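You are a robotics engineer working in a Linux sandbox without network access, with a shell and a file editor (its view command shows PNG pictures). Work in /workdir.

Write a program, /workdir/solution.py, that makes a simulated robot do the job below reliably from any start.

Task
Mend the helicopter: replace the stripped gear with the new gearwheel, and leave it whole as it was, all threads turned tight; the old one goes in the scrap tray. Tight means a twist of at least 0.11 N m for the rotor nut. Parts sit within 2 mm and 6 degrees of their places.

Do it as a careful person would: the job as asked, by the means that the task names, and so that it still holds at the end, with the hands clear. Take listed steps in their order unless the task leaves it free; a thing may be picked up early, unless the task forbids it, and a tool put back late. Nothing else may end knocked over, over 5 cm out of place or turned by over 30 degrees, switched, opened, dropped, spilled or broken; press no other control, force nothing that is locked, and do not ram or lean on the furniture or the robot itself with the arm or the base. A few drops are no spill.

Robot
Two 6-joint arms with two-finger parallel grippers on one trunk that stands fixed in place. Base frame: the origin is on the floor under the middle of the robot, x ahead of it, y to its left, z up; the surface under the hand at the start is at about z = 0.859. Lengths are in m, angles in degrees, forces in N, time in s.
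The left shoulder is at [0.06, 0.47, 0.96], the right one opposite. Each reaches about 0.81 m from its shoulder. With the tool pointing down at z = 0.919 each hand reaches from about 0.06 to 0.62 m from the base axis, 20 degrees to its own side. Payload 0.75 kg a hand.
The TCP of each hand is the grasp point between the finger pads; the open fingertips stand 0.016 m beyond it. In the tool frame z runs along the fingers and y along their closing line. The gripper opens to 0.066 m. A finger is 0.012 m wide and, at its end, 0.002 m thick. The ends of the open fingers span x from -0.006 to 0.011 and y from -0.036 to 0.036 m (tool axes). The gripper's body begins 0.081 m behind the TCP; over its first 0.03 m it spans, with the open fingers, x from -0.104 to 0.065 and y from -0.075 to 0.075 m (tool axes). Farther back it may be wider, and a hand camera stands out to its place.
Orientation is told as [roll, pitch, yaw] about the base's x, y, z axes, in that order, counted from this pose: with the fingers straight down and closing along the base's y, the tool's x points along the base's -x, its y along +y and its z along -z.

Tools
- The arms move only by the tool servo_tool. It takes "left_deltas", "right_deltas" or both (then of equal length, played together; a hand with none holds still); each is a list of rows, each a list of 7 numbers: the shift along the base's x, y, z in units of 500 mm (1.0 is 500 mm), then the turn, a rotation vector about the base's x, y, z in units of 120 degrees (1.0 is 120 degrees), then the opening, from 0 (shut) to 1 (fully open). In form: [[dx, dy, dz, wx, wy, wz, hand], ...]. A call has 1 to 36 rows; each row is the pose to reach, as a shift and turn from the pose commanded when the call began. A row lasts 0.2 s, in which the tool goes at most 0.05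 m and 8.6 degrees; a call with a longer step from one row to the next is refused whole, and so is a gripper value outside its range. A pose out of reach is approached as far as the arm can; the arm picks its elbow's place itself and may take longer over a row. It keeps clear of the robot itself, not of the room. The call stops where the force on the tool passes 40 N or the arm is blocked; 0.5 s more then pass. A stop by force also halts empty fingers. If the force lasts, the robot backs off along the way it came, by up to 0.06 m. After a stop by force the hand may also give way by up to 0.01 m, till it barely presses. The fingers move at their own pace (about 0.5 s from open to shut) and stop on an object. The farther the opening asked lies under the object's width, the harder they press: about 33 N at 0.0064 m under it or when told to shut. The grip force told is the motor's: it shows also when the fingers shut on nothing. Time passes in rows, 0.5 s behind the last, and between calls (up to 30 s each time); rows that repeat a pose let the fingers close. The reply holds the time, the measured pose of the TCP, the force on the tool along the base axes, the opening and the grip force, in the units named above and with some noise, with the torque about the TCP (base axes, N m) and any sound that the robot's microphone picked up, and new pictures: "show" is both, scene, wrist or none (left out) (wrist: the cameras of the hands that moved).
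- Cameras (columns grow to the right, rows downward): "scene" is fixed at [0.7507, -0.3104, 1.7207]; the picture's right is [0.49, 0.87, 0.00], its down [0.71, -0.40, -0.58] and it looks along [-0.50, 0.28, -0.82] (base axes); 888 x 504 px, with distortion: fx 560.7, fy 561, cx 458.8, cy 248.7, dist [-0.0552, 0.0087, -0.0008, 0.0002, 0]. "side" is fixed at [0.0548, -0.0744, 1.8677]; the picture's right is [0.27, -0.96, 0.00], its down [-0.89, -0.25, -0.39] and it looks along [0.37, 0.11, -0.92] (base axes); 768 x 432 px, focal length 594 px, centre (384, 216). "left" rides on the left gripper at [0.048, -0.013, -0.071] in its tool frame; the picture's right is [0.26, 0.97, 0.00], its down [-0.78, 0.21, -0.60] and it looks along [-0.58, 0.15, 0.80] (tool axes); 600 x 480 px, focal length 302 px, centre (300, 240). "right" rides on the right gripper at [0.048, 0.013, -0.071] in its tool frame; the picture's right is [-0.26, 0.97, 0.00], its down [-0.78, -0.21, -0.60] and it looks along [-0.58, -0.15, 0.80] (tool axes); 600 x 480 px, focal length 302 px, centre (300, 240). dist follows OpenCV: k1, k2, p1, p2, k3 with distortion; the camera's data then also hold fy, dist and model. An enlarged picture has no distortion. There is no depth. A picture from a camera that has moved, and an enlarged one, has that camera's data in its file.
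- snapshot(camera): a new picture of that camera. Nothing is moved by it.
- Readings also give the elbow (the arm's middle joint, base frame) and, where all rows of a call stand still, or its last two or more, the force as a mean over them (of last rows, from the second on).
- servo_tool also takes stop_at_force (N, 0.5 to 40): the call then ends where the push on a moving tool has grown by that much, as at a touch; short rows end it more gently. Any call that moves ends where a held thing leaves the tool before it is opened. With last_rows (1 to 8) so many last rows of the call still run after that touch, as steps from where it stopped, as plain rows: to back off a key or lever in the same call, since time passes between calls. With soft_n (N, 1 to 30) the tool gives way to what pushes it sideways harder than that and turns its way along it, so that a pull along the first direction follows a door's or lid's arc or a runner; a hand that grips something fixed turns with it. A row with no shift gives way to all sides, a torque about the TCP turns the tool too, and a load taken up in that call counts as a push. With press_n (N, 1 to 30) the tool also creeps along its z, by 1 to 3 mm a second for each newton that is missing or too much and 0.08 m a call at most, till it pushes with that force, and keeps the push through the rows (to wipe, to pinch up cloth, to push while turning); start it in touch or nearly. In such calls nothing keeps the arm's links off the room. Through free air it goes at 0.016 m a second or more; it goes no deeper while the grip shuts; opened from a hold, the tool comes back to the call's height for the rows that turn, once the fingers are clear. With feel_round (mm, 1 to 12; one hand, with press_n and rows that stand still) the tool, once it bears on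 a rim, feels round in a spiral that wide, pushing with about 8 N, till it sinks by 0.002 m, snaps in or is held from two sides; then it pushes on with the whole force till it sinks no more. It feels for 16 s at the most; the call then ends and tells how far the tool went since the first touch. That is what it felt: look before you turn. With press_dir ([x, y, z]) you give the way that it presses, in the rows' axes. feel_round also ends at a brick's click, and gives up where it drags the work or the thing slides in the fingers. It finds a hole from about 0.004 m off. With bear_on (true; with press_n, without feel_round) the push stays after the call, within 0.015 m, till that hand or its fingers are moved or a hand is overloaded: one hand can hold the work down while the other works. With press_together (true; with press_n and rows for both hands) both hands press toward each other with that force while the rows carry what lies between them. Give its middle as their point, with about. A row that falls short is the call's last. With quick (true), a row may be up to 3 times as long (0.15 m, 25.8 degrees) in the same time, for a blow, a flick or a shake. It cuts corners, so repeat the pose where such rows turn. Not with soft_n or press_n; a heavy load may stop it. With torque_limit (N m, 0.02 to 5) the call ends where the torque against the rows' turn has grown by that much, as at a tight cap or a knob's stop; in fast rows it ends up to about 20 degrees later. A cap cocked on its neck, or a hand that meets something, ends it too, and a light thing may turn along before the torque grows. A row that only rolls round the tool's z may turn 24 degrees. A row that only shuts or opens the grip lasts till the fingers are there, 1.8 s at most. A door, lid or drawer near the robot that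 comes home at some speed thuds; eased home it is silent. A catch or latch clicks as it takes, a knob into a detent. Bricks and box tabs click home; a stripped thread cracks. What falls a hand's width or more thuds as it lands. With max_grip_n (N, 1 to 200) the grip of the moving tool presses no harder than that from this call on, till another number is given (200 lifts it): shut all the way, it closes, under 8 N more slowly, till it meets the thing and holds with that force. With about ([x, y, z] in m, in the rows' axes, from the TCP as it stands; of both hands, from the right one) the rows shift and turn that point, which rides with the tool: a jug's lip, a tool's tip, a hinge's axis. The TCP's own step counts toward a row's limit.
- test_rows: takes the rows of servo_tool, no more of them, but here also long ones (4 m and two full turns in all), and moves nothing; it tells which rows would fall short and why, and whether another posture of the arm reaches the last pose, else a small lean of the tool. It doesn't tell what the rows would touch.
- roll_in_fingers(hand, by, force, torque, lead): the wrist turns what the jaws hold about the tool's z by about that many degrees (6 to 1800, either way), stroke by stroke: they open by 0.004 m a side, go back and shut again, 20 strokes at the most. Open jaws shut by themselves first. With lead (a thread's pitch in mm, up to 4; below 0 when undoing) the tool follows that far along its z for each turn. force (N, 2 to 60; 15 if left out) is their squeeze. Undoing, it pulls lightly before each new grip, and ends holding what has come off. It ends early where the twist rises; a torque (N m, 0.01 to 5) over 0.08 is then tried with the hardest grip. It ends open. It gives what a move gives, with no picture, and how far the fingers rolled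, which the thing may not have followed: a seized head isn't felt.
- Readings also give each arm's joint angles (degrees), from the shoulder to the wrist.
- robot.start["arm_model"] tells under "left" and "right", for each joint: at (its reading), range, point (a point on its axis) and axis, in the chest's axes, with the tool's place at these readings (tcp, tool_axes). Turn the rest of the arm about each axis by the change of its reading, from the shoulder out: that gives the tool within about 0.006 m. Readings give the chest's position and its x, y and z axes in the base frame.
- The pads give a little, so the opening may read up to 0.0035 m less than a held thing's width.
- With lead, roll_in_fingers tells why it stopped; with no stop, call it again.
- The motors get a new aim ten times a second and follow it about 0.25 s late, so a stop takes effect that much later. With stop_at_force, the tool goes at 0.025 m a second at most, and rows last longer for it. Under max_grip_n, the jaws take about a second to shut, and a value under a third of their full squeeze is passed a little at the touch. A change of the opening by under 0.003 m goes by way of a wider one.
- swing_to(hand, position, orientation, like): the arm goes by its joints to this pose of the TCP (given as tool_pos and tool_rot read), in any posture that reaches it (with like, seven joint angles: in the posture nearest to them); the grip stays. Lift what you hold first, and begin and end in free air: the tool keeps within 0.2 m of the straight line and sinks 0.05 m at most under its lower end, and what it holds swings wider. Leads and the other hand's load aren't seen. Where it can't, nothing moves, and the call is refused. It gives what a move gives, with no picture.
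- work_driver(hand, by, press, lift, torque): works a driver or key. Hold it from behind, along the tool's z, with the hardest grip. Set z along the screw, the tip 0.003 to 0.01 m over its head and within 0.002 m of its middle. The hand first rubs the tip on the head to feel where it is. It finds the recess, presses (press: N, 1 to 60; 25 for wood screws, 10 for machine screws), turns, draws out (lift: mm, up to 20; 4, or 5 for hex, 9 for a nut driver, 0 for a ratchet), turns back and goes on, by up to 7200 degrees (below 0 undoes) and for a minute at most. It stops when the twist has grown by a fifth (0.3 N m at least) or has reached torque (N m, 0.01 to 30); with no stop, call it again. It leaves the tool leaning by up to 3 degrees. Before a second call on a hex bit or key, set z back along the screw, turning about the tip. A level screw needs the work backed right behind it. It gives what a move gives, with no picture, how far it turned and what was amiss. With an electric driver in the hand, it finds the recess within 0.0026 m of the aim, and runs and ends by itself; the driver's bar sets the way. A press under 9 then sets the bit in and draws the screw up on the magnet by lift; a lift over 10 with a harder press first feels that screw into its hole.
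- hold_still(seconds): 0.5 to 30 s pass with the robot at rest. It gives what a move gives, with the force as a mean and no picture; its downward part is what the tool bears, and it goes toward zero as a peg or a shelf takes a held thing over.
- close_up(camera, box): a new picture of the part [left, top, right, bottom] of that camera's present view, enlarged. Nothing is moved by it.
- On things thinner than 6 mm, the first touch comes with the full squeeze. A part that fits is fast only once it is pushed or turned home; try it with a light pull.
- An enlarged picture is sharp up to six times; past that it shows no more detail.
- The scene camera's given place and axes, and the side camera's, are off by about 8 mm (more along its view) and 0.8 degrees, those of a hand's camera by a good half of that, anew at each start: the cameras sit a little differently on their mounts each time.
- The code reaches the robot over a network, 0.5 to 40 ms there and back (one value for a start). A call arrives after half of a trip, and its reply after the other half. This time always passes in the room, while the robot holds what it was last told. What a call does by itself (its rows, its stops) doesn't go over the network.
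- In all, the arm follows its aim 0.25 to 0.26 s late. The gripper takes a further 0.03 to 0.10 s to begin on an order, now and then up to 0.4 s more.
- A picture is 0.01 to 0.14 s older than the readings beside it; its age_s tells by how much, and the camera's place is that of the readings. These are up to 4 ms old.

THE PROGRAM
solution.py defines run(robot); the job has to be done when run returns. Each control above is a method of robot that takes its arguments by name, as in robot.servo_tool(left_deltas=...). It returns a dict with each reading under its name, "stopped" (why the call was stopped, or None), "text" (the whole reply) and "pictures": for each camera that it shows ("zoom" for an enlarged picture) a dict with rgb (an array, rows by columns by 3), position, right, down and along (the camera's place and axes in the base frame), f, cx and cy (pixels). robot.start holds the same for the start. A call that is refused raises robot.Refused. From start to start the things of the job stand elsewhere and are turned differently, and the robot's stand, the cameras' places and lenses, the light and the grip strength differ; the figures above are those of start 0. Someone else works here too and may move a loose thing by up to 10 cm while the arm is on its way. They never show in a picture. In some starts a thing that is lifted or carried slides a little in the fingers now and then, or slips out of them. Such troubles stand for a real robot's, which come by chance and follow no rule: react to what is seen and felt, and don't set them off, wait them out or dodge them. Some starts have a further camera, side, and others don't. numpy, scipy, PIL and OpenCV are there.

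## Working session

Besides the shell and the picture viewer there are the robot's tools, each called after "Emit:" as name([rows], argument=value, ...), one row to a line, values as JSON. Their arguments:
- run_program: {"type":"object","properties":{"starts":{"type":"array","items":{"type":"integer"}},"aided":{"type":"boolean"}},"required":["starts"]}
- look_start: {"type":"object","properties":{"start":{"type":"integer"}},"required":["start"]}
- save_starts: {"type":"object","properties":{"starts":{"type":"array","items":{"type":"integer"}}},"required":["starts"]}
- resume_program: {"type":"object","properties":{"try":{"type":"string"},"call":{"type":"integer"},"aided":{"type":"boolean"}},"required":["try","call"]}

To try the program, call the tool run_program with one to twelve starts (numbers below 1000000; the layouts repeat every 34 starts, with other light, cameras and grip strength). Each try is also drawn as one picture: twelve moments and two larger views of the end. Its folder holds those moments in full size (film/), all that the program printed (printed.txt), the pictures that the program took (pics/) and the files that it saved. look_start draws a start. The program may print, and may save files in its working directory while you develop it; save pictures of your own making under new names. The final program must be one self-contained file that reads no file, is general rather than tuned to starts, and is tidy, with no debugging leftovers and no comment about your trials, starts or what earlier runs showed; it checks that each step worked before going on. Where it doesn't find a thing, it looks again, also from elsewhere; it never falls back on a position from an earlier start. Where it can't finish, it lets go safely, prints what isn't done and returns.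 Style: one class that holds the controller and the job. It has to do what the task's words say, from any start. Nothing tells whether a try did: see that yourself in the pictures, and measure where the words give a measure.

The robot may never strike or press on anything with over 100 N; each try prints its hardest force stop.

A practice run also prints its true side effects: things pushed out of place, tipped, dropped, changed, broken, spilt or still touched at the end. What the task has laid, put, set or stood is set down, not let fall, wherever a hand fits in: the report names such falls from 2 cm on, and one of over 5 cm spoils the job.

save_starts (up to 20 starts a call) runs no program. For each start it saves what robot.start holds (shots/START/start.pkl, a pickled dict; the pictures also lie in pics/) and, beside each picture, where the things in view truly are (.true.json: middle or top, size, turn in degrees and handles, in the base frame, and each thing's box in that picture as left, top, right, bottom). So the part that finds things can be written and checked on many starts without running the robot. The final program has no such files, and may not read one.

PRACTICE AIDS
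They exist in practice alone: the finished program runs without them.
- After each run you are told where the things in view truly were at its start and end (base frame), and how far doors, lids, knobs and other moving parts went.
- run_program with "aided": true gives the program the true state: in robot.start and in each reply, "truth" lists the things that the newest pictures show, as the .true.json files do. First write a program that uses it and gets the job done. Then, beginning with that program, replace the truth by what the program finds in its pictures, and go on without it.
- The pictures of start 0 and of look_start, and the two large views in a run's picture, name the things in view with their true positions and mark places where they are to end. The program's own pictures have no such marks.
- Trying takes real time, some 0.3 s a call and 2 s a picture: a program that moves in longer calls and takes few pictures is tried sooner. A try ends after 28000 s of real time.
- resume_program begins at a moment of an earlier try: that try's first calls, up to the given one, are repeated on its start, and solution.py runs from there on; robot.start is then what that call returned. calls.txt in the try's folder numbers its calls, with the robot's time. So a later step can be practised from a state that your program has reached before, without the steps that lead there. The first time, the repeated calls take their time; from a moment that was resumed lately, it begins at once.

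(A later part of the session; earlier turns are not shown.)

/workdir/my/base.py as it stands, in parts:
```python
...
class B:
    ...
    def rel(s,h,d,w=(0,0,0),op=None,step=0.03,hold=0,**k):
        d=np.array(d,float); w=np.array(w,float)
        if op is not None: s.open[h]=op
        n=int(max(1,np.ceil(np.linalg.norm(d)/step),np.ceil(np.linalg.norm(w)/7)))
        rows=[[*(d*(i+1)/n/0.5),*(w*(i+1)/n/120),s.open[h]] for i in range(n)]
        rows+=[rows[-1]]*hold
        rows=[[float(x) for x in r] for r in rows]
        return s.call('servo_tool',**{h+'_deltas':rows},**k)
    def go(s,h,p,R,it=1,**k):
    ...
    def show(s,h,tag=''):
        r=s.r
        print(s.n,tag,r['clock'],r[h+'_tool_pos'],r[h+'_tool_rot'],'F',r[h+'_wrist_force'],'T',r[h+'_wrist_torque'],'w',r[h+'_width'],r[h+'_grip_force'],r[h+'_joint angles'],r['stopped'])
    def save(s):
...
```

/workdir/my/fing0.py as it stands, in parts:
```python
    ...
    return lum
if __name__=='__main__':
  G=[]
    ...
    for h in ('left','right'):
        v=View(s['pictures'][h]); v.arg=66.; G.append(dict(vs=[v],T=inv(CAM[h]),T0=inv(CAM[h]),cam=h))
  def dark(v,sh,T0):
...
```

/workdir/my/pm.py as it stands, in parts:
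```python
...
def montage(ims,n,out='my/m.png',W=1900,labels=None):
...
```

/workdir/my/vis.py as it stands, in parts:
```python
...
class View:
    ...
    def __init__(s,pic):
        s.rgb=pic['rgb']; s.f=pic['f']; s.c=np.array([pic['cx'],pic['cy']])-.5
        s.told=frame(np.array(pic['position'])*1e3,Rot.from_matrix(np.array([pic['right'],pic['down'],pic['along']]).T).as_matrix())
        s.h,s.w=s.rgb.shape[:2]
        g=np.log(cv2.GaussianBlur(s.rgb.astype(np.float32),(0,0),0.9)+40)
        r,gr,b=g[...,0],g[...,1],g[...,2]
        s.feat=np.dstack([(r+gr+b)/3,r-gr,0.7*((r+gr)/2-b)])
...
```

View /workdir/my/m.png

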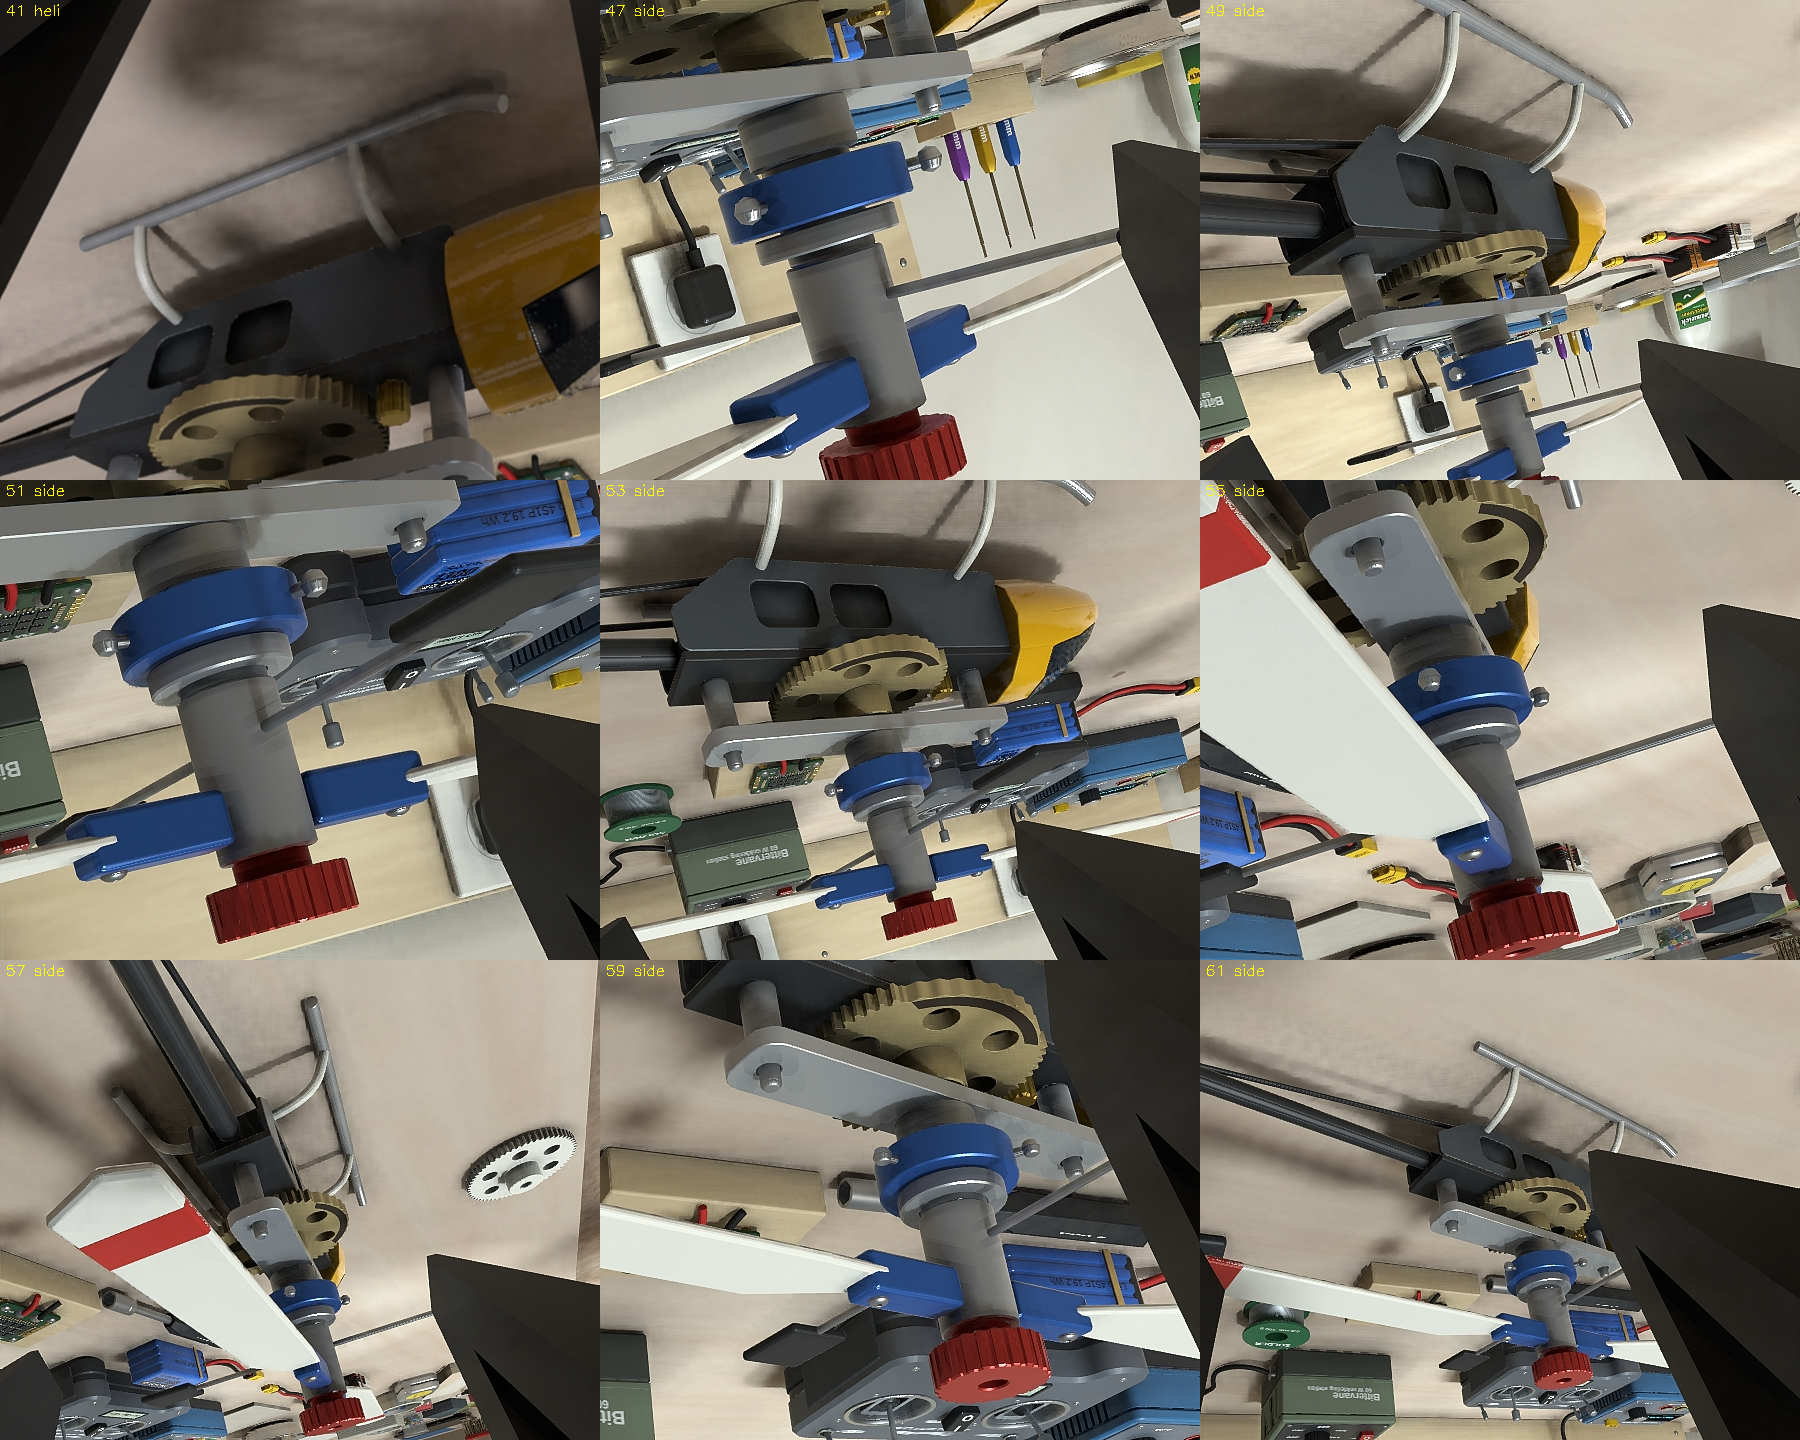

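```bash
mkdir -p /workdir/src && cd /workdir/src && cat > a_geometry.py <<'E'
"""Replace the stripped main gear of a model helicopter.

Lengths are in mm and angles in radians, except where a name says degrees.
"""
from types import SimpleNamespace

import cv2
import numpy as np
from numpy.linalg import inv, norm, solve
from scipy.spatial import ConvexHull
from scipy.spatial.transform import Rotation


# ---------------------------------------------------------------- poses

DOWN = np.diag([-1.0, 1.0, -1.0])


def unit(v):
    return v / np.maximum(norm(v, axis=-1, keepdims=True), 1e-12)


def turn(vector):
    return cv2.Rodrigues(np.array(vector, float))[0]


def frame(place=(0, 0, 0), axes=np.eye(3)):
    pose = np.eye(4)
    pose[:3, :3], pose[:3, 3] = axes, place
    return pose


def upright(place=(0, 0, 0), degrees=0.0):
    return frame(place, turn([0, 0, np.radians(degrees)]))


def pointing_down(place, degrees=0.0, lean=0.0):
    """A tool pose; lean tips the fingers the way that the hand camera looks."""
    return upright(place, degrees) @ frame(axes=turn([0, -np.radians(lean), 0]) @ DOWN)


def carry(pose, points):
    return np.asarray(points, float) @ pose[:3, :3].T + pose[:3, 3]


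def twist(step):
    return frame(step[:3], turn(step[3:]))


def gap(goal, pose):
    """Shift and rotation vector, along the base axes, from pose to goal."""
    rotation = Rotation.from_matrix(goal[:3, :3] @ pose[:3, :3].T)
    return np.r_[goal[:3, 3] - pose[:3, 3], rotation.as_rotvec()]


def moved(pose, step):
    return frame(pose[:3, 3] + step[:3], turn(step[3:]) @ pose[:3, :3])


def raised(pose, height):
    return frame((0, 0, height)) @ pose


def adjoint(pose):
    axes = pose[:3, :3]
    return np.block([[axes, np.cross(pose[:3, 3], axes.T).T], [np.zeros((3, 3)), axes]])


def heading(pose):
    return np.degrees(np.arctan2(-pose[0, 1], pose[1, 1]))


def tilt(pose):
    return np.degrees(np.arccos(np.clip(pose[2, 2], -1, 1)))


def wrap(degrees, period=360.0):
    return (degrees + period / 2) % period - period / 2


def spread(mm, degrees):
    return np.r_[np.broadcast_to(mm, 3), np.radians(np.broadcast_to(degrees, 3))]


# ---------------------------------------------------------------- arms

JOINTS = [0, 1, 3, 4, 5, 6]
FRICTION = np.radians([0.25, 0.70, 0.45, 0.20, 0.20, 0.40])
SAG = np.radians([0.0, 1.0, 0.45, 0.0, 0.0, 0.0])


def make_arm(start, side):
    model = start["arm_model"][side]
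    chest = frame(np.array(start["chest position"]) * 1e3, np.array(start["chest axes"]).T)
    axes = Rotation.from_matrix(np.array(model["tool_axes"]).T).as_matrix()
    return SimpleNamespace(
        side=side,
        at=np.radians(model["at"])[JOINTS],
        limits=np.radians(model["range"])[JOINTS],
        points=carry(chest, np.array(model["point"])[JOINTS] * 1e3),
        axes=unit(np.array(model["axis"])[JOINTS] @ chest[:3, :3].T),
        home=chest @ frame(np.array(model["tcp"]) * 1e3, axes),
        joints=None, aim=None, width=None, opening=1.0,
        offset=np.zeros(6), sag=SAG.copy(), way=np.zeros(6))


def forward(arm, joints):
    """The tool's pose, and each joint's screw about the base origin."""
    pose, axes, points = np.eye(4), [], []
    for axis, point, angle in zip(arm.axes, arm.points, joints - arm.at):
        axes.append(pose[:3, :3] @ axis)
        points.append(carry(pose, point))
        rotation = turn(axis * angle)
        pose = pose @ frame(point - rotation @ point, rotation)
    return pose @ arm.home, np.hstack([np.cross(points, axes), axes]).T


def backward(arm, goal, joints):
    """The joint angles, near the given ones, that come closest to the goal."""
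    scale = np.array([1, 1, 1, 200, 200, 200.0])
    for _ in range(40):
        pose, screws = forward(arm, joints)
        error = gap(goal, pose) * scale
        if np.abs(error).max() < 0.005:
            break
        slope = adjoint(frame(-pose[:3, 3])) @ screws * scale[:, None]
        step = solve(slope.T @ slope + 4 * np.eye(6), slope.T @ error)
        joints = joints + step * min(1, 0.3 / np.abs(step).max())
        joints[2] = max(joints[2], np.radians(8))
    return joints

E
cat > b_shapes.py <<'E'

# ---------------------------------------------------------------- shapes

def piece(points=(), along=(0, 0, 1), bulge=0.0, solids=()):
    """Samples of visible edges, and the convex solids that hide what lies behind them.

    A sample with a bulge lies on the axis of a round rod and stands for its outline.
    """
    points = np.array(points, float).reshape(-1, 3)
    return SimpleNamespace(
        points=points, along=unit(np.broadcast_to(np.array(along, float), points.shape)),
        bulge=np.broadcast_to(bulge, len(points)), solids=list(solids))


def join(*pieces):
    return piece(np.vstack([p.points for p in pieces]), np.vstack([p.along for p in pieces]),
                 np.concatenate([p.bulge for p in pieces]), sum((p.solids for p in pieces), []))


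def line(a, b, count, bulge=0.0):
    a, b = np.array(a, float), np.array(b, float)
    return piece(a + (np.arange(count)[:, None] + 0.5) / count * (b - a), b - a, bulge)


def path(corners, count):
    return join(*(line(a, b, count) for a, b in zip(corners, corners[1:])))


def rod(a, b, radius, count):
    return join(line(a, b, count, radius), line(a, b, count, -radius))


def ring(z, radius, count, x=0.0, y=0.0):
    angle = (np.arange(count) + 0.5) * 2 * np.pi / count
    c, s = np.cos(angle), np.sin(angle)
    return piece(np.c_[x + radius * c, y + radius * s, z + 0 * c], np.c_[-s, c, 0 * c])


def solid(corners):
    faces = ConvexHull(np.array(corners, float)).equations
    return piece(solids=[faces[np.unique(faces.round(4), axis=0, return_index=True)[1]]])


def box(xs, ys, zs):
    return solid([(x, y, z) for x in xs for y in ys for z in zs])


def drum(low, high, radius, x=0.0, y=0.0):
    return solid(np.vstack([ring(z, radius, 16, x, y).points for z in (low, high)]))


def disc(low, high, radius, count):
    return join(ring(low, radius, count), ring(high, radius, count), drum(low, high, radius))


def outline(shape, eye):
    sight = eye - shape.points
    sight -= shape.along * (sight * shape.along).sum(1, keepdims=True)
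    near = np.clip(np.abs(shape.bulge) / np.maximum(norm(sight, axis=1), 1e-6), 0, 1)
    sight = unit(sight)
    aside = np.cross(shape.along, sight) * (shape.bulge * np.sqrt(1 - near ** 2))[:, None]
    return shape.points + aside + sight * (np.abs(shape.bulge) * near)[:, None]


def hidden(shape, points, eye, skin):
    """Which points lie behind the shape's solids, shrunk by skin."""
    result = np.zeros(len(points), bool)
    for faces in shape.solids:
        slope = (eye - points) @ faces[:, :3].T
        slope[np.abs(slope) < 1e-9] = 1e-9
        cross = -(points @ faces[:, :3].T + faces[:, 3] + skin) / slope
        enter = np.where(slope < 0, cross, 0).max(1, initial=0)
        result |= enter < np.where(slope > 0, cross, 1).min(1, initial=1)
    return result

E
cat > c_models.py <<'E'

def finger_shape(side):
    """One finger in the tool's axes, its pad at y = 0."""
    far, near, back = (-1.14, 0, 16), (8.7, 0, 16), (8.7, side * 1.7, 16)
    far_root, back_root = (-15.1, side * 3.8, -24), (16.8, side * 19.2, -24)
    return join(
        line(far, near, 6), line(far, far_root, 14), line(back, back_root, 14),
        solid([far, near, back, (-1.14, side * 1.7, 16), far_root, back_root,
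               (16.8, side * 3.8, -24), (-15.1, side * 19.2, -24)]),
        solid([(x, side * y, -24) for x in (-15.1, 16.8) for y in (3.8, 19.2)]
              + [(x, side * y, -60) for x in (-20, 22) for y in (4, 34)]))


def body_shape():
    pieces = [rod((0, -70, 41.7), (0, -240, 41.7), 4.1, 18), box((-15, 15), (-62, 62), (20, 50)),
              solid([(x, 62, z) for x in (-20, 20) for z in (20, 58)] + [(0, 131, 30), (0, 125, 25)]),
              rod((0, 0, 52), (0, 0, 134), 3, 12)]
    for side in (1, -1):
        pieces += [rod((side * 40, -45, 2.5), (side * 40, 50, 2.5), 2.5, 16)]
    return join(*pieces)


def gear_shape():
    return join(ring(6, 31, 36), drum(0, 6, 31), disc(6, 17, 10, 16), ring(17, 3.5, 8))


def bridge_shape():
    pieces = [box((-10, 10), (-60, 60), (0, 5)), disc(5, 14, 10, 16)]
    for side in (1, -1):
        pieces += [line((side * 10, -54, z), (side * 10, 54, z), 14) for z in (0, 5)]
        pieces += [line((-5, side * 60, 5), (5, side * 60, 5), 3)]
    return join(*pieces)


def swashplate_shape():
    return join(disc(2.2, 10.7, 16.8, 24), disc(12.5, 15.5, 13, 20))


def head_shape():
    pieces = [rod((0, 0, 1), (0, 0, 16), 9, 4), drum(0, 30, 9), ring(30, 9, 16)]
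    for s in (1, -1):
        pieces += [
            path([(4.7, s * 10, 26.2), (4.7, s * 35.7, 26.2), (-4.7, s * 35.7, 26.2), (-4.7, s * 10, 26.2)], 5),
            box((-4.7, 4.7), (s * 5, s * 35.7), (17.7, 26.2)),
            solid([(s * x, s * y, z) for z in (21, 23) for x, y in
                   [(6.5, 34), (-4, 34), (-15.5, 55), (-15.5, 168), (0, 176), (6.5, 172)]]),
            path([(s * 54, 9.4, 9.2), (s * 78, 9.4, 9.2), (s * 78, -9.4, 9.2),
                  (s * 54, -9.4, 9.2), (s * 54, 9.4, 9.2)], 4),
            box((s * 54, s * 78), (-9.4, 9.4), (6.8, 9.2))]
        pieces += [line((x, s * 10, 17.7), (x, s * 34, 17.7), 5) for x in (4.7, -4.7)]
        pieces += [line((s * x, s * 60, 22.2), (s * x, s * 160, 22.2), 12) for x in (6.45, -15.45)]
        pieces += [line((s * 6.45, s * y, 23.2), (-s * 15.45, s * y, 23.2), 5) for y in (150.5, 160.9)]
    return join(*pieces)


def nut_shape():
    return join(disc(4.3, 13, 12.7, 24), ring(13, 3.25, 10), rod((0, 0, 5), (0, 0, 12), 12.7, 3))


def part(shape, seat, height, grip, across):
    """seat: its foot's height on the mast; grip: the height of the fingertips over its foot."""
    return SimpleNamespace(shape=shape, seat=seat, height=height, grip=grip, across=across)


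PARTS = {
    "old gear": part(gear_shape(), 52, 17, 8.5, 20),
    "new gear": part(gear_shape(), 52, 17, 8.5, 20),
    "bridge": part(bridge_shape(), 70, 14, 1, 20),
    "swashplate": part(swashplate_shape(), 84, 18, 3, 34),
    "rotor head": part(head_shape(), 102, 30, 14, 18),
    "nut": part(nut_shape(), 132, 13, 2, 26),
}
SHAPES = {"helicopter": body_shape(), **{name: p.shape for name, p in PARTS.items()}}
SHAPES.update({f"{side} finger {s}": finger_shape(s) for side in ("left", "right") for s in (1, -1)})
FINGERTIP = np.array([3.8, 0.0, 16.0])
MAST_TOP = 141.0

E
cat > d_pictures.py <<'E'

# ---------------------------------------------------------------- pictures

def camera_pose(picture):
    axes = np.array([picture["right"], picture["down"], picture["along"]]).T
    return frame(np.array(picture["position"]) * 1e3, Rotation.from_matrix(axes).as_matrix())


def make_view(picture, camera):
    rgb, f = picture["rgb"], picture["f"]
    centre = np.array([picture["cx"], picture["cy"]]) - 0.5
    if picture.get("dist") is not None:
        lens = np.array([[f, 0, centre[0]], [0, picture.get("fy", f), centre[1]], [0, 0, 1]])
        ideal = np.array([[f, 0, centre[0]], [0, f, centre[1]], [0, 0, 1]])
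        rgb = cv2.undistort(rgb, lens, np.array(picture["dist"], float), None, ideal)
    r, g, b = cv2.split(np.log(cv2.GaussianBlur(rgb.astype(np.float32), (0, 0), 0.9) + 40))
    tones = np.dstack([(r + g + b) / 3, r - g, 0.7 * ((r + g) / 2 - b)])
    return SimpleNamespace(camera=camera, rgb=rgb, tones=tones, f=f, centre=centre,
                           size=np.array(rgb.shape[1::-1]))


def project(view, points):
    return view.centre + view.f * points[..., :2] / np.maximum(points[..., 2:], 1e-3)


def sample(image, pixels, border=cv2.BORDER_REPLICATE):
    pixels = pixels.astype(np.float32)
    return cv2.remap(image, pixels[..., 0], pixels[..., 1], cv2.INTER_LINEAR, borderMode=border)


def steps_along(view, pixels, normals, reach):
    """The strongest colour steps along each normal: their offsets in pixels, and weights."""
    offsets = np.arange(-reach - 2.0, reach + 2.5)
    rays = pixels[:, None] + offsets[None, :, None] * normals[:, None]
    aside = normals[:, None, ::-1] * [1, -1]
    profile = sum(sample(view.tones, rays + k * aside) for k in (-1.5, 0, 1.5)) / 3
    slope = norm(profile[:, 2:] - profile[:, :-2], axis=2) / 2
    a, b, c = slope[:, :-2], slope[:, 1:-1], slope[:, 2:]
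    peaks = np.where((b > a) & (b >= c), b, 0)
    places = offsets[2:-2] + np.clip((a - c) / np.minimum(2 * (a - 2 * b + c), -1e-9), -0.5, 0.5)
    best = np.argsort(-peaks, axis=1)[:, :4]
    peaks = np.take_along_axis(peaks, best, 1)
    weights = np.clip((peaks - 0.008) / 0.03, 0, 1) * (0.5 + 0.5 * np.clip(peaks / 0.15, 0, 1))
    return np.take_along_axis(places, best, 1), weights


def edge_maps(view, width):
    """For eight directions, how much like an edge the picture is about each pixel."""
    gx, gy = cv2.Sobel(view.tones, -1, 1, 0) / 8, cv2.Sobel(view.tones, -1, 0, 1) / 8
    xx, xy, yy = (gx * gx).sum(2), (gx * gy).sum(2), (gy * gy).sum(2)
    strength = np.clip((np.sqrt(xx + yy) - 0.008) / 0.04, 0, 1)
    maps = []
    for angle in np.arange(8) * np.pi / 8:
        c, s = float(np.cos(angle)), float(np.sin(angle))
        edge = ((c * c * xx + 2 * c * s * xy + s * s * yy) / (xx + yy + 1e-9)) ** 3 * strength
        edge = cv2.GaussianBlur(cv2.dilate(edge, np.ones((2 * width + 1,) * 2)), (0, 0), max(width, 0.7))
        maps.append(edge - 0.7 * cv2.blur(edge, (41, 41)))
    return np.array(maps)

E
cat > e_class.py <<'E'

# ---------------------------------------------------------------- controller and job

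SIDES = ("left", "right")


class Mechanic:
    """Keeps one estimate of arms, cameras and things, moves by it, and does the repair."""

    def __init__(self, robot):
        self.robot = robot
        self.random = np.random.default_rng(0)
        self.arms = {side: make_arm(robot.start, side) for side in SIDES}
        self.nodes = {}
        self.doubt = np.zeros((0, 0))
        self.take_readings(robot.start)
        for side, arm in self.arms.items():
            self.place(f"{side} arm", None, None, np.radians([1.0, 0.6, 0.6, 2.5, 2.5, 2.5]))
            self.place(side, f"{side} arm", np.eye(4), spread(0.3, 0.12))
            mount = inv(forward(arm, arm.joints)[0]) @ camera_pose(robot.start["pictures"][side])
            self.place(f"{side} camera", side, mount, spread(4, 0.5))
        self.refresh_hands()

    # ------------------------------------------------------------ the estimate

    def place(self, name, parent, pose, sigma):
        """Put a thing at a pose in its parent's frame, forgetting what was known of it."""
        if name in self.nodes:
            slot = self.nodes[name].slot
        else:
            slot = slice(len(self.doubt), len(self.doubt) + 6)
            self.doubt = np.pad(self.doubt, (0, 6))
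        self.nodes[name] = SimpleNamespace(parent=parent, pose=pose, slot=slot)
        self.doubt[slot, :] = self.doubt[:, slot] = 0
        self.loosen(name, sigma)

    def loosen(self, name, sigma):
        slot = self.nodes[name].slot
        self.doubt[slot, slot] += np.diag(sigma ** 2)

    def hand_over(self, name, parent, sigma):
        pose = self.pose(name) if parent is None else inv(self.pose(parent)) @ self.pose(name)
        self.place(name, parent, pose, sigma)

    def chain(self, name):
        """A thing's pose in the base frame, and the twist that each unknown gives it."""
        if name is None:
            return np.eye(4), np.zeros((6, len(self.doubt)))
        node = self.nodes[name]
        pose, slopes = self.chain(node.parent)
        if node.pose is None:
            arm = self.arms[name.split()[0]]
            pose, slopes[:, node.slot] = forward(arm, arm.joints + arm.offset)
        else:
            pose = pose @ node.pose
            slopes[:, node.slot] = adjoint(pose)
        return pose, slopes

    def pose(self, name):
        return self.chain(name)[0]

    def correct(self, step):
        for name, node in self.nodes.items():
            if node.pose is None:
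                self.arms[name.split()[0]].offset += step[node.slot]
            else:
                node.pose = node.pose @ twist(step[node.slot])

    def remember(self):
        return ({name: SimpleNamespace(**vars(node)) for name, node in self.nodes.items()},
                [arm.offset.copy() for arm in self.arms.values()], self.doubt.copy())

    def recall(self, memory):
        nodes, offsets, doubt = memory
        self.nodes = {name: SimpleNamespace(**vars(node)) for name, node in nodes.items()}
        self.doubt = doubt.copy()
        for arm, offset in zip(self.arms.values(), offsets):
            arm.offset = offset.copy()

    # ------------------------------------------------------------ seeing

    def photograph(self, camera):
        reply = self.robot.snapshot(camera=camera)
        return make_view(reply["pictures"][camera], f"{camera} camera")

    def enlarge(self, view, point, times):
        half = view.size / times / 2
        middle = np.clip(project(view, carry(inv(self.pose(view.camera)), point)), half, view.size - half)
        corners = np.r_[middle - half, middle + half].tolist()
        reply = self.robot.close_up(camera=view.camera.split()[0], box=corners)
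        return make_view(reply["pictures"]["zoom"], view.camera)

    def edges_in_sight(self, view, name, alone=False):
        """Where the edges of a thing should show, and how they move with the unknowns."""
        shape, (pose, slopes) = SHAPES[name], self.chain(name)
        camera, camera_slopes = self.chain(view.camera)
        eye, to_camera = camera[:3, 3], inv(camera)
        local = outline(shape, carry(inv(pose), eye))
        points = carry(pose, local)
        seen = carry(to_camera, points)
        pixels = project(view, seen)
        along = project(view, carry(to_camera @ pose, local + 0.1 * shape.along)) - pixels
        good = (seen[:, 2] > 10) & (norm(along, axis=1) * seen[:, 2] / view.f > 0.03)
        if not alone:
            good &= (pixels > 3).all(1) & (pixels < view.size - 4).all(1)
        for other in [name] if alone else [n for n in self.nodes if n in SHAPES]:
            into = inv(self.pose(other))
            skin = -1.0 if "finger" in other and other != name else 0.35
            good[good] = ~hidden(SHAPES[other], carry(into, points[good]), carry(into, eye), skin)
        points, seen, normals = points[good], seen[good], unit(along[good])[:, ::-1] * [-1, 1]
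        pull = np.c_[normals, -(normals * seen[:, :2]).sum(1) / seen[:, 2]] * (view.f / seen[:, 2:])
        pull = pull @ camera[:3, :3].T
        return SimpleNamespace(local=local[good], pixels=pixels[good], normals=normals,
                               slopes=np.c_[pull, np.cross(points, pull)] @ (slopes - camera_slopes))

    def fit(self, views, names, widths=(4, 2.5, 1.5, 1.0), head_start=None):
        """Refine the estimate so that the things' edges fall on edges in the views."""
        total = np.zeros(len(self.doubt)) if head_start is None else head_start.copy()
        self.correct(total)
        identity, firmness = np.eye(len(total)), np.zeros_like(self.doubt)
        for width in widths:
            found = [(view, self.edges_in_sight(view, name)) for view in views for name in names]
            found = [(e.slopes, *steps_along(view, e.pixels, e.normals, int(3 * width + 2)))
                     for view, e in found if len(e.pixels)]
            if not found:
                return
            slopes, offsets, weights = (np.vstack(column) for column in zip(*found))
            sigma = np.clip(1.5 * np.sqrt((slopes @ self.doubt * slopes).sum(1)), 1.0, width)
            step = np.zeros_like(total)
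            for _ in range(4):
                left = offsets - (slopes @ step)[:, None]
                share = weights * np.exp(-0.5 * (left / sigma[:, None]) ** 2)
                mass = share.sum(1)
                miss = (share * left).sum(1) / (mass + 1e-9) + slopes @ (step + total)
                trust = mass / (mass + 0.15) / (1.8 * sigma) ** 2
                firmness = slopes.T @ (slopes * trust[:, None])
                step = solve(identity + self.doubt @ firmness, self.doubt @ (slopes.T @ (trust * miss))) - total
            self.correct(step)
            total += step
        self.doubt = solve(identity + self.doubt @ firmness, self.doubt)
        self.doubt = (self.doubt + self.doubt.T) / 2

    def match(self, view, names):
        """How well the things' edges show where they are believed to be, and how many were tried."""
        if not hasattr(view, "sharp"):
            view.sharp = edge_maps(view, 0)
        scores = []
        for name in names:
            edges = self.edges_in_sight(view, name)
            u, v = np.round(edges.pixels).astype(int).T
            scores += list(view.sharp[self.direction(edges.normals), v, u])
        return (float(np.mean(scores)) if scores else 0.0), len(scores)

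    @staticmethod
    def direction(normals):
        return np.round(np.arctan2(normals[:, 1], normals[:, 0]) / (np.pi / 8)).astype(int) % 8

    def guesses(self, view, names, count=3):
        """Likely corrections of the estimate, found by trying many against the view's edges."""
        if not hasattr(view, "soft"):
            view.soft = edge_maps(view, 2)
        (pose, slopes), (camera, camera_slopes) = self.chain(names[0]), self.chain(view.camera)
        edges = [self.edges_in_sight(view, name, alone=len(names) == 1) for name in names]
        points = np.vstack([carry(inv(pose) @ self.pose(n), e.local) for n, e in zip(names, edges)])
        layers = self.direction(np.vstack([e.normals for e in edges]))
        some = self.random.permutation(len(points))[:160]
        points, layers = points[some].astype(np.float32), layers[some]
        slopes = inv(adjoint(pose)) @ (slopes - camera_slopes)
        covariance = slopes @ self.doubt @ slopes.T + np.diag(spread(0.05, 0.02) ** 2)
        root, seen = np.linalg.cholesky(covariance), inv(camera) @ pose
        maps = np.pad(view.soft, ((0, 0), (1, 1), (1, 1)))

        def score(draws):
            steps = draws @ root.T
            axes = (seen[:3, :3] @ Rotation.from_rotvec(steps[:, 3:]).as_matrix()).astype(np.float32)
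            spots = points @ axes.transpose(0, 2, 1) + carry(seen, steps[:, :3])[:, None].astype(np.float32)
            pixels = np.clip(project(view, spots) + 1.5, 0, view.size + 1).astype(np.int32)
            return maps[layers, pixels[..., 1], pixels[..., 0]].mean(1) - 0.002 * (draws ** 2).sum(1)

        draws = self.random.normal(size=(12000, 6)) * 1.3
        scores = np.concatenate([score(some) for some in np.split(draws, 6)])
        best = np.argsort(-scores)[:40]
        draws, scores = draws[best], scores[best]
        for stride in (0.4, 0.25, 0.15, 0.1, 0.06, 0.03):
            trials = draws[:, None] + stride * self.random.normal(size=(len(draws), 40, 6))
            trials[:, 0] = draws
            scores = score(trials.reshape(-1, 6)).reshape(len(draws), -1)
            draws, scores = trials[np.arange(len(draws)), scores.argmax(1)], scores.max(1)
        chosen = []
        for step in draws[np.argsort(-scores)] @ root.T:
            pixels = project(view, carry(seen @ twist(step), points))
            if len(chosen) < count and all(np.median(norm(pixels - p, axis=1)) > 4 for _, p in chosen):
                chosen.append((step, pixels))
        return [self.doubt @ slopes.T @ solve(covariance, step) for step, _ in chosen]

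    def lock(self, view, names):
        """Search widely for things that stand together, keep the best fit and rate it."""
        memory, results = self.remember(), []
        for guess in self.guesses(view, names):
            self.fit([view], names, head_start=guess)
            results.append((self.match(view, names)[0], self.remember()))
            self.recall(memory)
        score, memory = max(results, key=lambda result: result[0])
        self.recall(memory)
        return score

    def fingers(self, side):
        return [f"{side} finger 1", f"{side} finger -1"]

    def sight_fingers(self, side):
        """Find how the hand camera is mounted from the dark outline of the fingers."""
        view = self.photograph(side)
        light = cv2.GaussianBlur(view.tones[..., 0], (0, 0), 1.5)
        camera = self.nodes[view.camera]
        points, normals = [], []
        for name in self.fingers(side):
            edges = self.edges_in_sight(view, name, alone=True)
            seen = inv(camera.pose) @ self.nodes[name].pose
            inside = project(view, carry(seen, [3, 6 * int(name.split()[-1]), -4]))
            outward = np.sign(((edges.pixels - inside) * edges.normals).sum(1))
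            points.append(carry(seen, edges.local))
            normals.append(edges.normals * outward[:, None])
        grid = np.stack(np.meshgrid(*[np.arange(-12, 12.1)] * 3), -1).reshape(-1, 3)
        pixels, normals = project(view, np.vstack(points) - grid[:, None]), np.vstack(normals)
        contrast = sample(light, pixels + 4 * normals) - sample(light, pixels - 4 * normals)
        guess = np.zeros(len(self.doubt))
        guess[camera.slot][:3] = grid[np.clip(contrast, -0.6, 0.6).mean(1).argmax()]
        self.fit([view], self.fingers(side), head_start=guess)
        return self.match(view, self.fingers(side))[0]

    # ------------------------------------------------------------ moving

    def take_readings(self, reply):
        self.reply = reply
        for side, arm in self.arms.items():
            axes = Rotation.from_euler("xyz", reply[f"{side}_tool_rot"], degrees=True).as_matrix()
            pose = frame(np.array(reply[f"{side}_tool_pos"]) * 1e3, axes @ DOWN)
            arm.joints = backward(arm, pose, np.radians(reply[f"{side}_joint angles"])[JOINTS])
            arm.width = reply[f"{side}_width"] * 1e3

    def refresh_hands(self):
        for side, arm in self.arms.items():
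            self.place(side, f"{side} arm", np.eye(4), spread(0.3, 0.12))
            for s in (1, -1):
                self.place(f"{side} finger {s}", side, frame((0, s * arm.width / 2, 0)), spread((0, 0.3, 0), 0))

    def command(self, tool, **arguments):
        self.take_readings(getattr(self.robot, tool)(**arguments))
        self.refresh_hands()
        return self.reply

    def play(self, side, aims, **options):
        """Send the arm through commanded poses; returns why it stopped early, if it did."""
        arm, limit = self.arms[side], np.array([45.0, np.radians(8)])
        rows, last = [], arm.aim
        for aim in aims:
            step = gap(aim, last)
            count = int(np.ceil(max(1, *(norm(step.reshape(2, 3), axis=1) / limit))))
            rows += [moved(last, step * (k + 1) / count) for k in range(count)]
            last = aim
        while rows:
            deltas = []
            while rows and len(deltas) < 36:
                delta = gap(rows[0], arm.aim) / np.repeat([500, np.radians(120)], 3)
                if norm(delta.reshape(2, 3), axis=1).max() > 0.95:
                    break
                deltas.append([*delta.tolist(), arm.opening])
                last = rows.pop(0)
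            reply = self.command("servo_tool", **{f"{side}_deltas": deltas}, **options)
            arm.aim = last
            if reply["stopped"]:
                self.lose_aim(side)
                return reply["stopped"]
        return None

    def lose_aim(self, side):
        """After a move that the robot led itself, reckon the commanded pose from the readings."""
        arm = self.arms[side]
        arm.way[:] = 0
        arm.aim = forward(arm, arm.joints - arm.sag)[0]

    def posture(self, side, pose):
        """Joint readings that put the tool at a pose, or None where it is out of reach."""
        arm = self.arms[side]
        seed = arm.joints + arm.offset
        now = forward(arm, seed)[0]
        for share in (0.25, 0.5, 0.75, 1.0):
            seed = backward(arm, moved(now, gap(pose, now) * share), seed)
        inside = (seed > arm.limits[:, 0] + 0.08).all() and (seed < arm.limits[:, 1] - 0.08).all()
        return seed - arm.offset if inside and norm(gap(pose, forward(arm, seed)[0])[:3]) < 0.5 else None

    def glide(self, side, goal, pace=25.0, free=True, **options):
        """Move the tool straight to a pose, at pace mm a row, leading each joint by its friction."""
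        arm = self.arms[side]
        joints = arm.joints + arm.offset
        start = forward(arm, joints)[0]
        step = gap(goal, start)
        count = int(np.ceil(max(1, norm(step[:3]) / pace, norm(step[3:]) * 200 / pace)))
        aims = []
        for k in range(count):
            ahead = backward(arm, moved(start, step * (k + 1) / count), joints)
            moving = np.abs(ahead - joints) > np.radians(0.06) / count
            arm.way = np.where(moving, np.sign(ahead - joints), arm.way)
            joints = ahead
            aims.append(forward(arm, joints - arm.offset - arm.sag + FRICTION * arm.way)[0])
        stopped = self.play(side, aims, **options)
        if free and not stopped:
            arm.sag += 0.5 * (arm.joints + arm.offset - joints)
        return stopped

    def swing(self, side, goal):
        arm = self.arms[side]
        joints = self.posture(side, goal)
        aim = forward(arm, joints - arm.sag)[0]
        angles = Rotation.from_matrix(aim[:3, :3] @ DOWN).as_euler("xyz", degrees=True)
        self.command("swing_to", hand=side, position=(aim[:3, 3] / 1e3).tolist(), orientation=angles.tolist(),
                     like=np.degrees(np.insert(joints, 2, 0)).tolist())
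        arm.aim = aim

    def set_jaws(self, side, width, **options):
        arm = self.arms[side]
        arm.opening = float(np.clip(width / 66, 0, 1))
        self.play(side, [arm.aim] * 4, **options)

    def settle(self, side, goal, within=0.5, level=1.5, tries=8):
        """Bring the fingertips to rest at the goal, coming from above."""
        for attempt in range(tries):
            miss = carry(goal, FINGERTIP) - carry(self.pose(side), FINGERTIP)
            if norm(miss[:2]) < within and abs(miss[2]) < level:
                return True
            self.glide(side, goal, pace=1.5)
        return False

E
cat > /workdir/my/build.sh <<'E'
cd /workdir/src && cat [a-z]_*.py > ../my/core.py
E
cat > /workdir/my/dev.py <<'E'
import sys,pickle,os,traceback
sys.path.insert(0,'/workdir/my')
import core
from core import *
np.set_printoptions(precision=2,suppress=True,linewidth=200)
def draw(m,view,names=None,k=1):
    img=cv2.resize(view.rgb,None,fx=k,fy=k,interpolation=cv2.INTER_CUBIC) if k!=1 else view.rgb.copy()
    cols=[(0,255,0),(255,0,255),(0,255,255),(255,255,0)]
    for j,n in enumerate(names or [n for n in m.nodes if n in SHAPES]):
        for p in (m.edges_in_sight(view,n).pixels+.5)*k-.5:
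            cv2.circle(img,tuple(int(x) for x in np.round(p*16)),13,cols[j%4],-1,cv2.LINE_AA,4)
    return img
class Spy:
    def __init__(s,robot): s.r=robot; s.start=robot.start; s.Refused=robot.Refused; s.log=[]; s.n=0; s.truth={t['name']:t for t in robot.start.get('truth',[])}
    def __getattr__(s,name):
        def f(**k):
            r=getattr(s.r,name)(**k); s.n+=1
            for t in r.get('truth') or []:
                if 'centre' in t: s.truth[t['name']]=t
            s.log.append((s.n,name,k,{a:b for a,b in r.items() if a!='pictures'})); s.last=r
            return r
        return f
class Dev(Mechanic):
    def __init__(s,robot):
        s.shots=[]; s.tag=''; s.out=open('trace.txt','w')
        super().__init__(Spy(robot))
    def say(s,*a,loud=False):
        print(s.robot.n,*a,file=s.out,flush=True)
        if loud: print(s.robot.n,*a)
    def photograph(s,camera):
        v=super().photograph(camera); s.note(v,s.robot.last['pictures'][camera]); return v
    def enlarge(s,view,point,times):
        v=super().enlarge(view,point,times); s.note(v,s.robot.last['pictures']['zoom']); return v
    def note(s,v,pic):
        v.shot=dict(n=s.robot.n,tag=s.tag,camera=v.camera,pic={k:x for k,x in pic.items() if k!='rgb'},before=s.state(),truth=s.robot.last.get('truth'),file=f'shot{len(s.shots):03d}.png')
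        cv2.imwrite(v.shot['file'],pic['rgb'][...,::-1]); s.shots.append(v.shot); s.lastview=v
    def state(s):
        return (s.remember(),{k:(a.joints.copy(),a.width) for k,a in s.arms.items()})
    def fit(s,views,*a,**k):
        super().fit(views,*a,**k)
        for v in views:
            if hasattr(v,'shot'): v.shot['after']=s.state()
    def lock(s,view,*a,**k):
        r=super().lock(view,*a,**k)
        if hasattr(view,'shot'): view.shot['after']=s.state()
        return r
    def status(s,tag,side='left',loud=True):
        r=s.reply; T=s.pose(side); H=s.pose('helicopter') if 'helicopter' in s.nodes else np.eye(4)
        s.say(tag,'tip',carry(inv(H)@T,FINGERTIP),'yaw %.1f tilt %.1f'%(heading(T),180-tilt(T)),'F',r[side+'_wrist_force'],'Tz',r[side+'_wrist_torque'][2],'w %.1f'%s.arms[side].width,'g',r[side+'_grip_force'],r['stopped'] or '',loud=loud)
    def save(s):
        pickle.dump(dict(shots=s.shots,log=s.robot.log,start=s.robot.start),open('dev.pkl','wb'))
def main(robot,job,cls=Dev):
    m=cls(robot)
    try: job(m)
    except Exception: traceback.print_exc(file=sys.stdout)
    m.save()
class Fake:
    Refused=Exception
    def __init__(s,start): s.start=start
def load(d):
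    D=pickle.load(open(d+'/dev.pkl','rb')); m=Mechanic(Fake(D['start'])); D['dir']=d
    return m,D
def restore(m,D,i,when='after'):
    sh=D['shots'][i]; mem,arms=sh.get(when,sh['before']); m.recall(mem)
    for k,(q,w) in arms.items(): m.arms[k].joints=q; m.arms[k].width=w
    return make_view(dict(sh['pic'],rgb=np.ascontiguousarray(cv2.imread(D['dir']+'/'+sh['file'])[...,::-1])),sh['camera'])
if __name__=='__main__':
    from pm import montage
    m,D=load(sys.argv[1]); N=len(D['shots']); idx=list(eval(sys.argv[3])) if len(sys.argv)>3 else range(N); ims=[]
    idx=[i for i in idx if i<N]
    for i in idx:
        v=restore(m,D,i); ims.append(v.rgb if len(sys.argv)>4 and sys.argv[4]=='raw' else draw(m,v))
    montage(ims,int(sys.argv[2]),out='/workdir/my/m.png',labels=[f"{i%N} c{D['shots'][i]['n']} {D['shots'][i]['tag']}" for i in idx]); print(N)
E
bash /workdir/my/build.sh
cd /workdir && cat > solution.py <<'E'
import sys; sys.path.insert(0,'/workdir/my')
from dev import *
L='left'
STACK=['rotor head','nut','swashplate','bridge','old gear','helicopter']
def job(m):
    t=m.robot.truth['rotor nut']; c=np.array(t['centre'])*1e3
    m.place('helicopter',None,upright((c[0],c[1],868)),spread((10,10,2),(0.1,0.1,2)))
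    for n in STACK[:-1]: m.place(n,'helicopter',frame((0,0,PARTS[n].seat)),spread(0.2,0.2))
    H=m.pose('helicopter')
    m.swing(L,H@pointing_down((-60,60,225),0))
    m.say('fingers',m.sight_fingers(L),loud=True)
    m.say('lock',m.lock(m.lastview,STACK),np.degrees(m.arms[L].offset),loud=True)
    for p,y in [((-20,40,195),-60),((-30,10,190),50),((0,0,185),0)]:
        m.glide(L,m.pose('helicopter')@pointing_down(p,y)); v=m.photograph(L)
        a=m.match(v,STACK); m.fit([v],STACK+m.fingers(L)); m.say(a,m.match(v,STACK),np.degrees(m.arms[L].offset),m.pose('helicopter')[:3,3],loud=True)
    m.set_jaws(L,40)
    G=m.pose('helicopter')@pointing_down((0,0,132+2+16),0)
    m.glide(L,raised(G,16),pace=5); m.status('hover'); m.settle(L,raised(G,16)); m.status('hover')
    v=m.photograph(L); m.fit([v],STACK+m.fingers(L))
    G=m.pose('helicopter')@pointing_down((0,0,132+2+16),0)
    m.glide(L,G,pace=2); m.status('down'); m.settle(L,G); m.status('down')
    v=m.photograph(L); m.fit([v],STACK+m.fingers(L))
    m.set_jaws(L,0,max_grip_n=15); m.status('shut')
    v=m.photograph(L); m.fit([v],STACK)
    for k in range(5):
        r=m.command('roll_in_fingers',hand=L,by=-360 if k else -90,lead=-1.0,force=15)
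        m.say([l for l in r['text'].split('\n') if not l.startswith(('left','right','chest','clock','truth'))],loud=True); m.status('rolled')
        m.loosen('helicopter',spread((1,1,0),(0,0,2)))
        v=m.photograph(L); m.fit([v],STACK); m.say({n:(t['centre'],t['yaw'],t['tilt']) for n,t in m.robot.truth.items() if n in('rotor nut','rotor head','model helicopter')},loud=True)
        if m.arms[L].width<27: break
def run(robot): main(robot,job)
E
```

```text
(no output)
```

Emit:
run_program(starts=[0], aided=true)

```text
start 0: the program ran to its end; ended at 99 s after 27 calls; force stops 0; side effects: none; picture: runs/009_start0/film.png
truly, at the start (base frame, m): gearwheel middle [0.348, 0.279, 0.876], turned -93.0 degrees; bearing bridge middle [0.448, 0.12, 0.945], turned -90.0 degrees; swashplate middle [0.448, 0.12, 0.961], turned -90.0 degrees; rotor head middle [0.448, 0.12, 0.985], turned -90.0 degrees; rotor nut middle [0.448, 0.12, 1.006], turned -90.0 degrees; stripped gear middle [0.448, 0.12, 0.928], turned -90.0 degrees; scrap tray top [0.413, -0.265, 0.872], turned -90.0 degrees; model helicopter middle [0.448, 0.042, 0.938], turned -90.0 degrees; scrap tray middle [0.413, -0.265, 0.881], turned -90.0 degrees; nut driver middle [0.605, 0.27, 0.877], turned 180.0 degrees; brass wool ball middle [0.62, -0.04, 0.888], turned -90.0 degrees
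truly, at the end (base frame, m): gearwheel middle [0.348, 0.279, 0.876], turned -93.0 degrees; bearing bridge middle [0.446, 0.121, 0.945], turned -90.0 degrees; swashplate middle [0.446, 0.121, 0.961], turned -89.0 degrees; rotor head middle [0.446, 0.121, 0.985], turned -75.0 degrees; rotor nut middle [0.446, 0.121, 1.007], turned -29.0 degrees; stripped gear middle [0.446, 0.121, 0.928], turned -90.0 degrees; scrap tray top [0.413, -0.265, 0.872], turned -90.0 degrees; model helicopter middle [0.446, 0.043, 0.938], turned -90.0 degrees; speed controller board middle [0.64, 0.14, 0.882], turned -90.0 degrees; brass wool ball middle [0.62, -0.04, 0.888], turned -90.0 degrees; nut driver middle [0.605, 0.27, 0.877], turned 180.0 degrees; solder reel middle [0.7, 0.045, 0.88], turned -90.0 degrees; soldering iron stand middle [0.685, -0.04, 0.889], turned -90.0 degrees; scrap tray middle [0.413, -0.265, 0.881], turned -90.0 degrees; flight battery middle [0.665, 0.341, 0.883], turned 91.0 degrees; soldering iron middle [0.699, -0.04, 0.907], turned -90.0 degrees
truly, parts that move: pitch stick turns from 0 (shut) to 27 (open) degrees: -0 at the start, -0 to -0 on the way, -0 at the end
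2 fingers 0.7440857887268066
2 lock 0.5657399296760559 [-0.22  0.11  0.08 -1.16  0.93  1.56]
4 (0.39090025424957275, 326) (0.600894033908844, 327) [-0.01 -0.1   0.24 -1.25  1.3   3.3 ] [446.5  124.47 868.33]
6 (0.4734720289707184, 265) (0.6001994013786316, 265) [-0.14 -0.19  0.35 -1.28  1.25  2.69] [446.51 125.12 868.7 ]
8 (0.5492415428161621, 324) (0.5987727046012878, 329) [-0.1  -0.08  0.21 -1.28  1.25  2.99] [446.9  124.69 868.76]
10 hover tip [ -1.81   0.08 149.07] yaw 0.4 tilt 0.4 F [12.4, -11.2, 5.8] Tz -0.06 w 39.9 g 0.0 
12 hover tip [ -3.64  -0.12 148.62] yaw 0.1 tilt 0.2 F [11.9, -10.2, 3.7] Tz -0.08 w 39.9 g 0.1 
14 down tip [ -3.96   0.51 135.31] yaw 0.4 tilt 0.0 F [9.9, -7.7, 2.1] Tz -0.13 w 39.9 g 0.0 
20 down tip [ -3.78  -0.49 134.92] yaw 0.0 tilt 0.2 F [11.0, -10.1, 4.1] Tz 0.13 w 39.9 g 0.1 
22 shut tip [ -4.53  -0.05 134.51] yaw 0.0 tilt 0.3 F [2.9, -1.9, -0.2] Tz 0.1 w 25.2 g 13.1 
24 ['stopped: the force on the tool changed by as much as was asked; the commanded pose is now the measured one', 'fingers rolled: -66.0', 'strokes: 4']
24 rolled tip [ -0.9   -2.8  158.04] yaw 103.4 tilt 0.5 F [-4.3, 4.4, -4.1] Tz -0.08 w 65.2 g 0.0 the force on the tool changed by as much as was asked; the commanded pose is now the measured one
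25 {'rotor head': ([0.446, 0.121, 0.985], -75.0, 0), 'rotor nut': ([0.446, 0.121, 1.007], -29.0, 0), 'model helicopter': ([0.446, 0.043, 0.938], -90.0, 0)}
26 ['fingers rolled: 0.0', 'strokes: 0', 'stopped: the jaws are shut, and hold nothing']
26 rolled tip [  0.13  -3.37 159.73] yaw 103.4 tilt 0.6 F [-2.0, 1.9, -2.0] Tz 0.04 w 0.0 g 24.1 the jaws are shut, and hold nothing
27 {'rotor head': ([0.446, 0.121, 0.985], -75.0, 0), 'rotor nut': ([0.446, 0.121, 1.007], -29.0, 0), 'model helicopter': ([0.446, 0.043, 0.938], -90.0, 0)}
```

```bash
cd /workdir && python3 my/dev.py runs/009_start0 3 && cat runs/009_start0/calls.txt | tail -8 | cut -c1-200; python3 - <<'E'
import pickle
D=pickle.load(open('runs/009_start0/dev.pkl','rb'))
for n,name,k,r in D['log'][21:24]: print(n,name,r.get('clock'),r.get('left_tool_pos'),r.get('left_tool_rot'),r.get('left_joint angles'))
print(D['log'][23][3]['text'][-900:])
E
```

```text
9
20 23.9 s servo_tool
21 23.9 s snapshot
22 26.3 s servo_tool
23 26.3 s snapshot
24 94.0 s roll_in_fingers
25 94.0 s snapshot
26 98.9 s roll_in_fingers
27 98.9 s snapshot
22 servo_tool 26.3 [0.4462, 0.1173, 1.0196] [-1.9, 0.0, -3.2] [41.8, 35.6, 0.0, 44.8, 1.6, 98.4, 38.7]
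23 snapshot None None None None
24 roll_in_fingers 94.0 [0.4451, 0.1184, 1.0431] [0.5, 2.1, 100.1] [41.7, 36.7, 0.0, 38.3, 1.8, 103.7, 142.2]
clock: 94.0
left_tool_pos: [0.4451, 0.1184, 1.0431]
left_tool_rot: [0.5, 2.1, 100.1]
left_wrist_force: [-4.3, 4.4, -4.1]
left_wrist_torque: [-0.13, -0.04, -0.08]
left_width: 0.0652
left_grip_force: 0.0
left_joint angles: [41.7, 36.7, 0.0, 38.3, 1.8, 103.7, 142.2]
left_elbow: [0.2266, 0.3173, 1.1635]
right_tool_pos: [0.2784, -0.0793, 1.1397]
right_tool_rot: [-0.9, 0.6, 0.3]
right_wrist_force: [1.0, 1.5, 0.8]
right_wrist_torque: [-0.06, 0.03, 0.02]
right_width: 0.0661
right_grip_force: 0.0
right_joint angles: [60.8, 25.6, 0.0, 37.8, 0.1, 117.7, 60.5]
right_elbow: [0.1487, -0.3073, 1.2041]
chest position: [0.0001, 0.0, 0.9599]
chest axes: [[1.0, 0.0, 0.0], [0.0, 1.0, 0.0], [0.0, 0.0, 1.0]]
stopped: the force on the tool changed by as much as was asked; the commanded pose is now the measured one
fingers rolled: -66.0
strokes: 4
```

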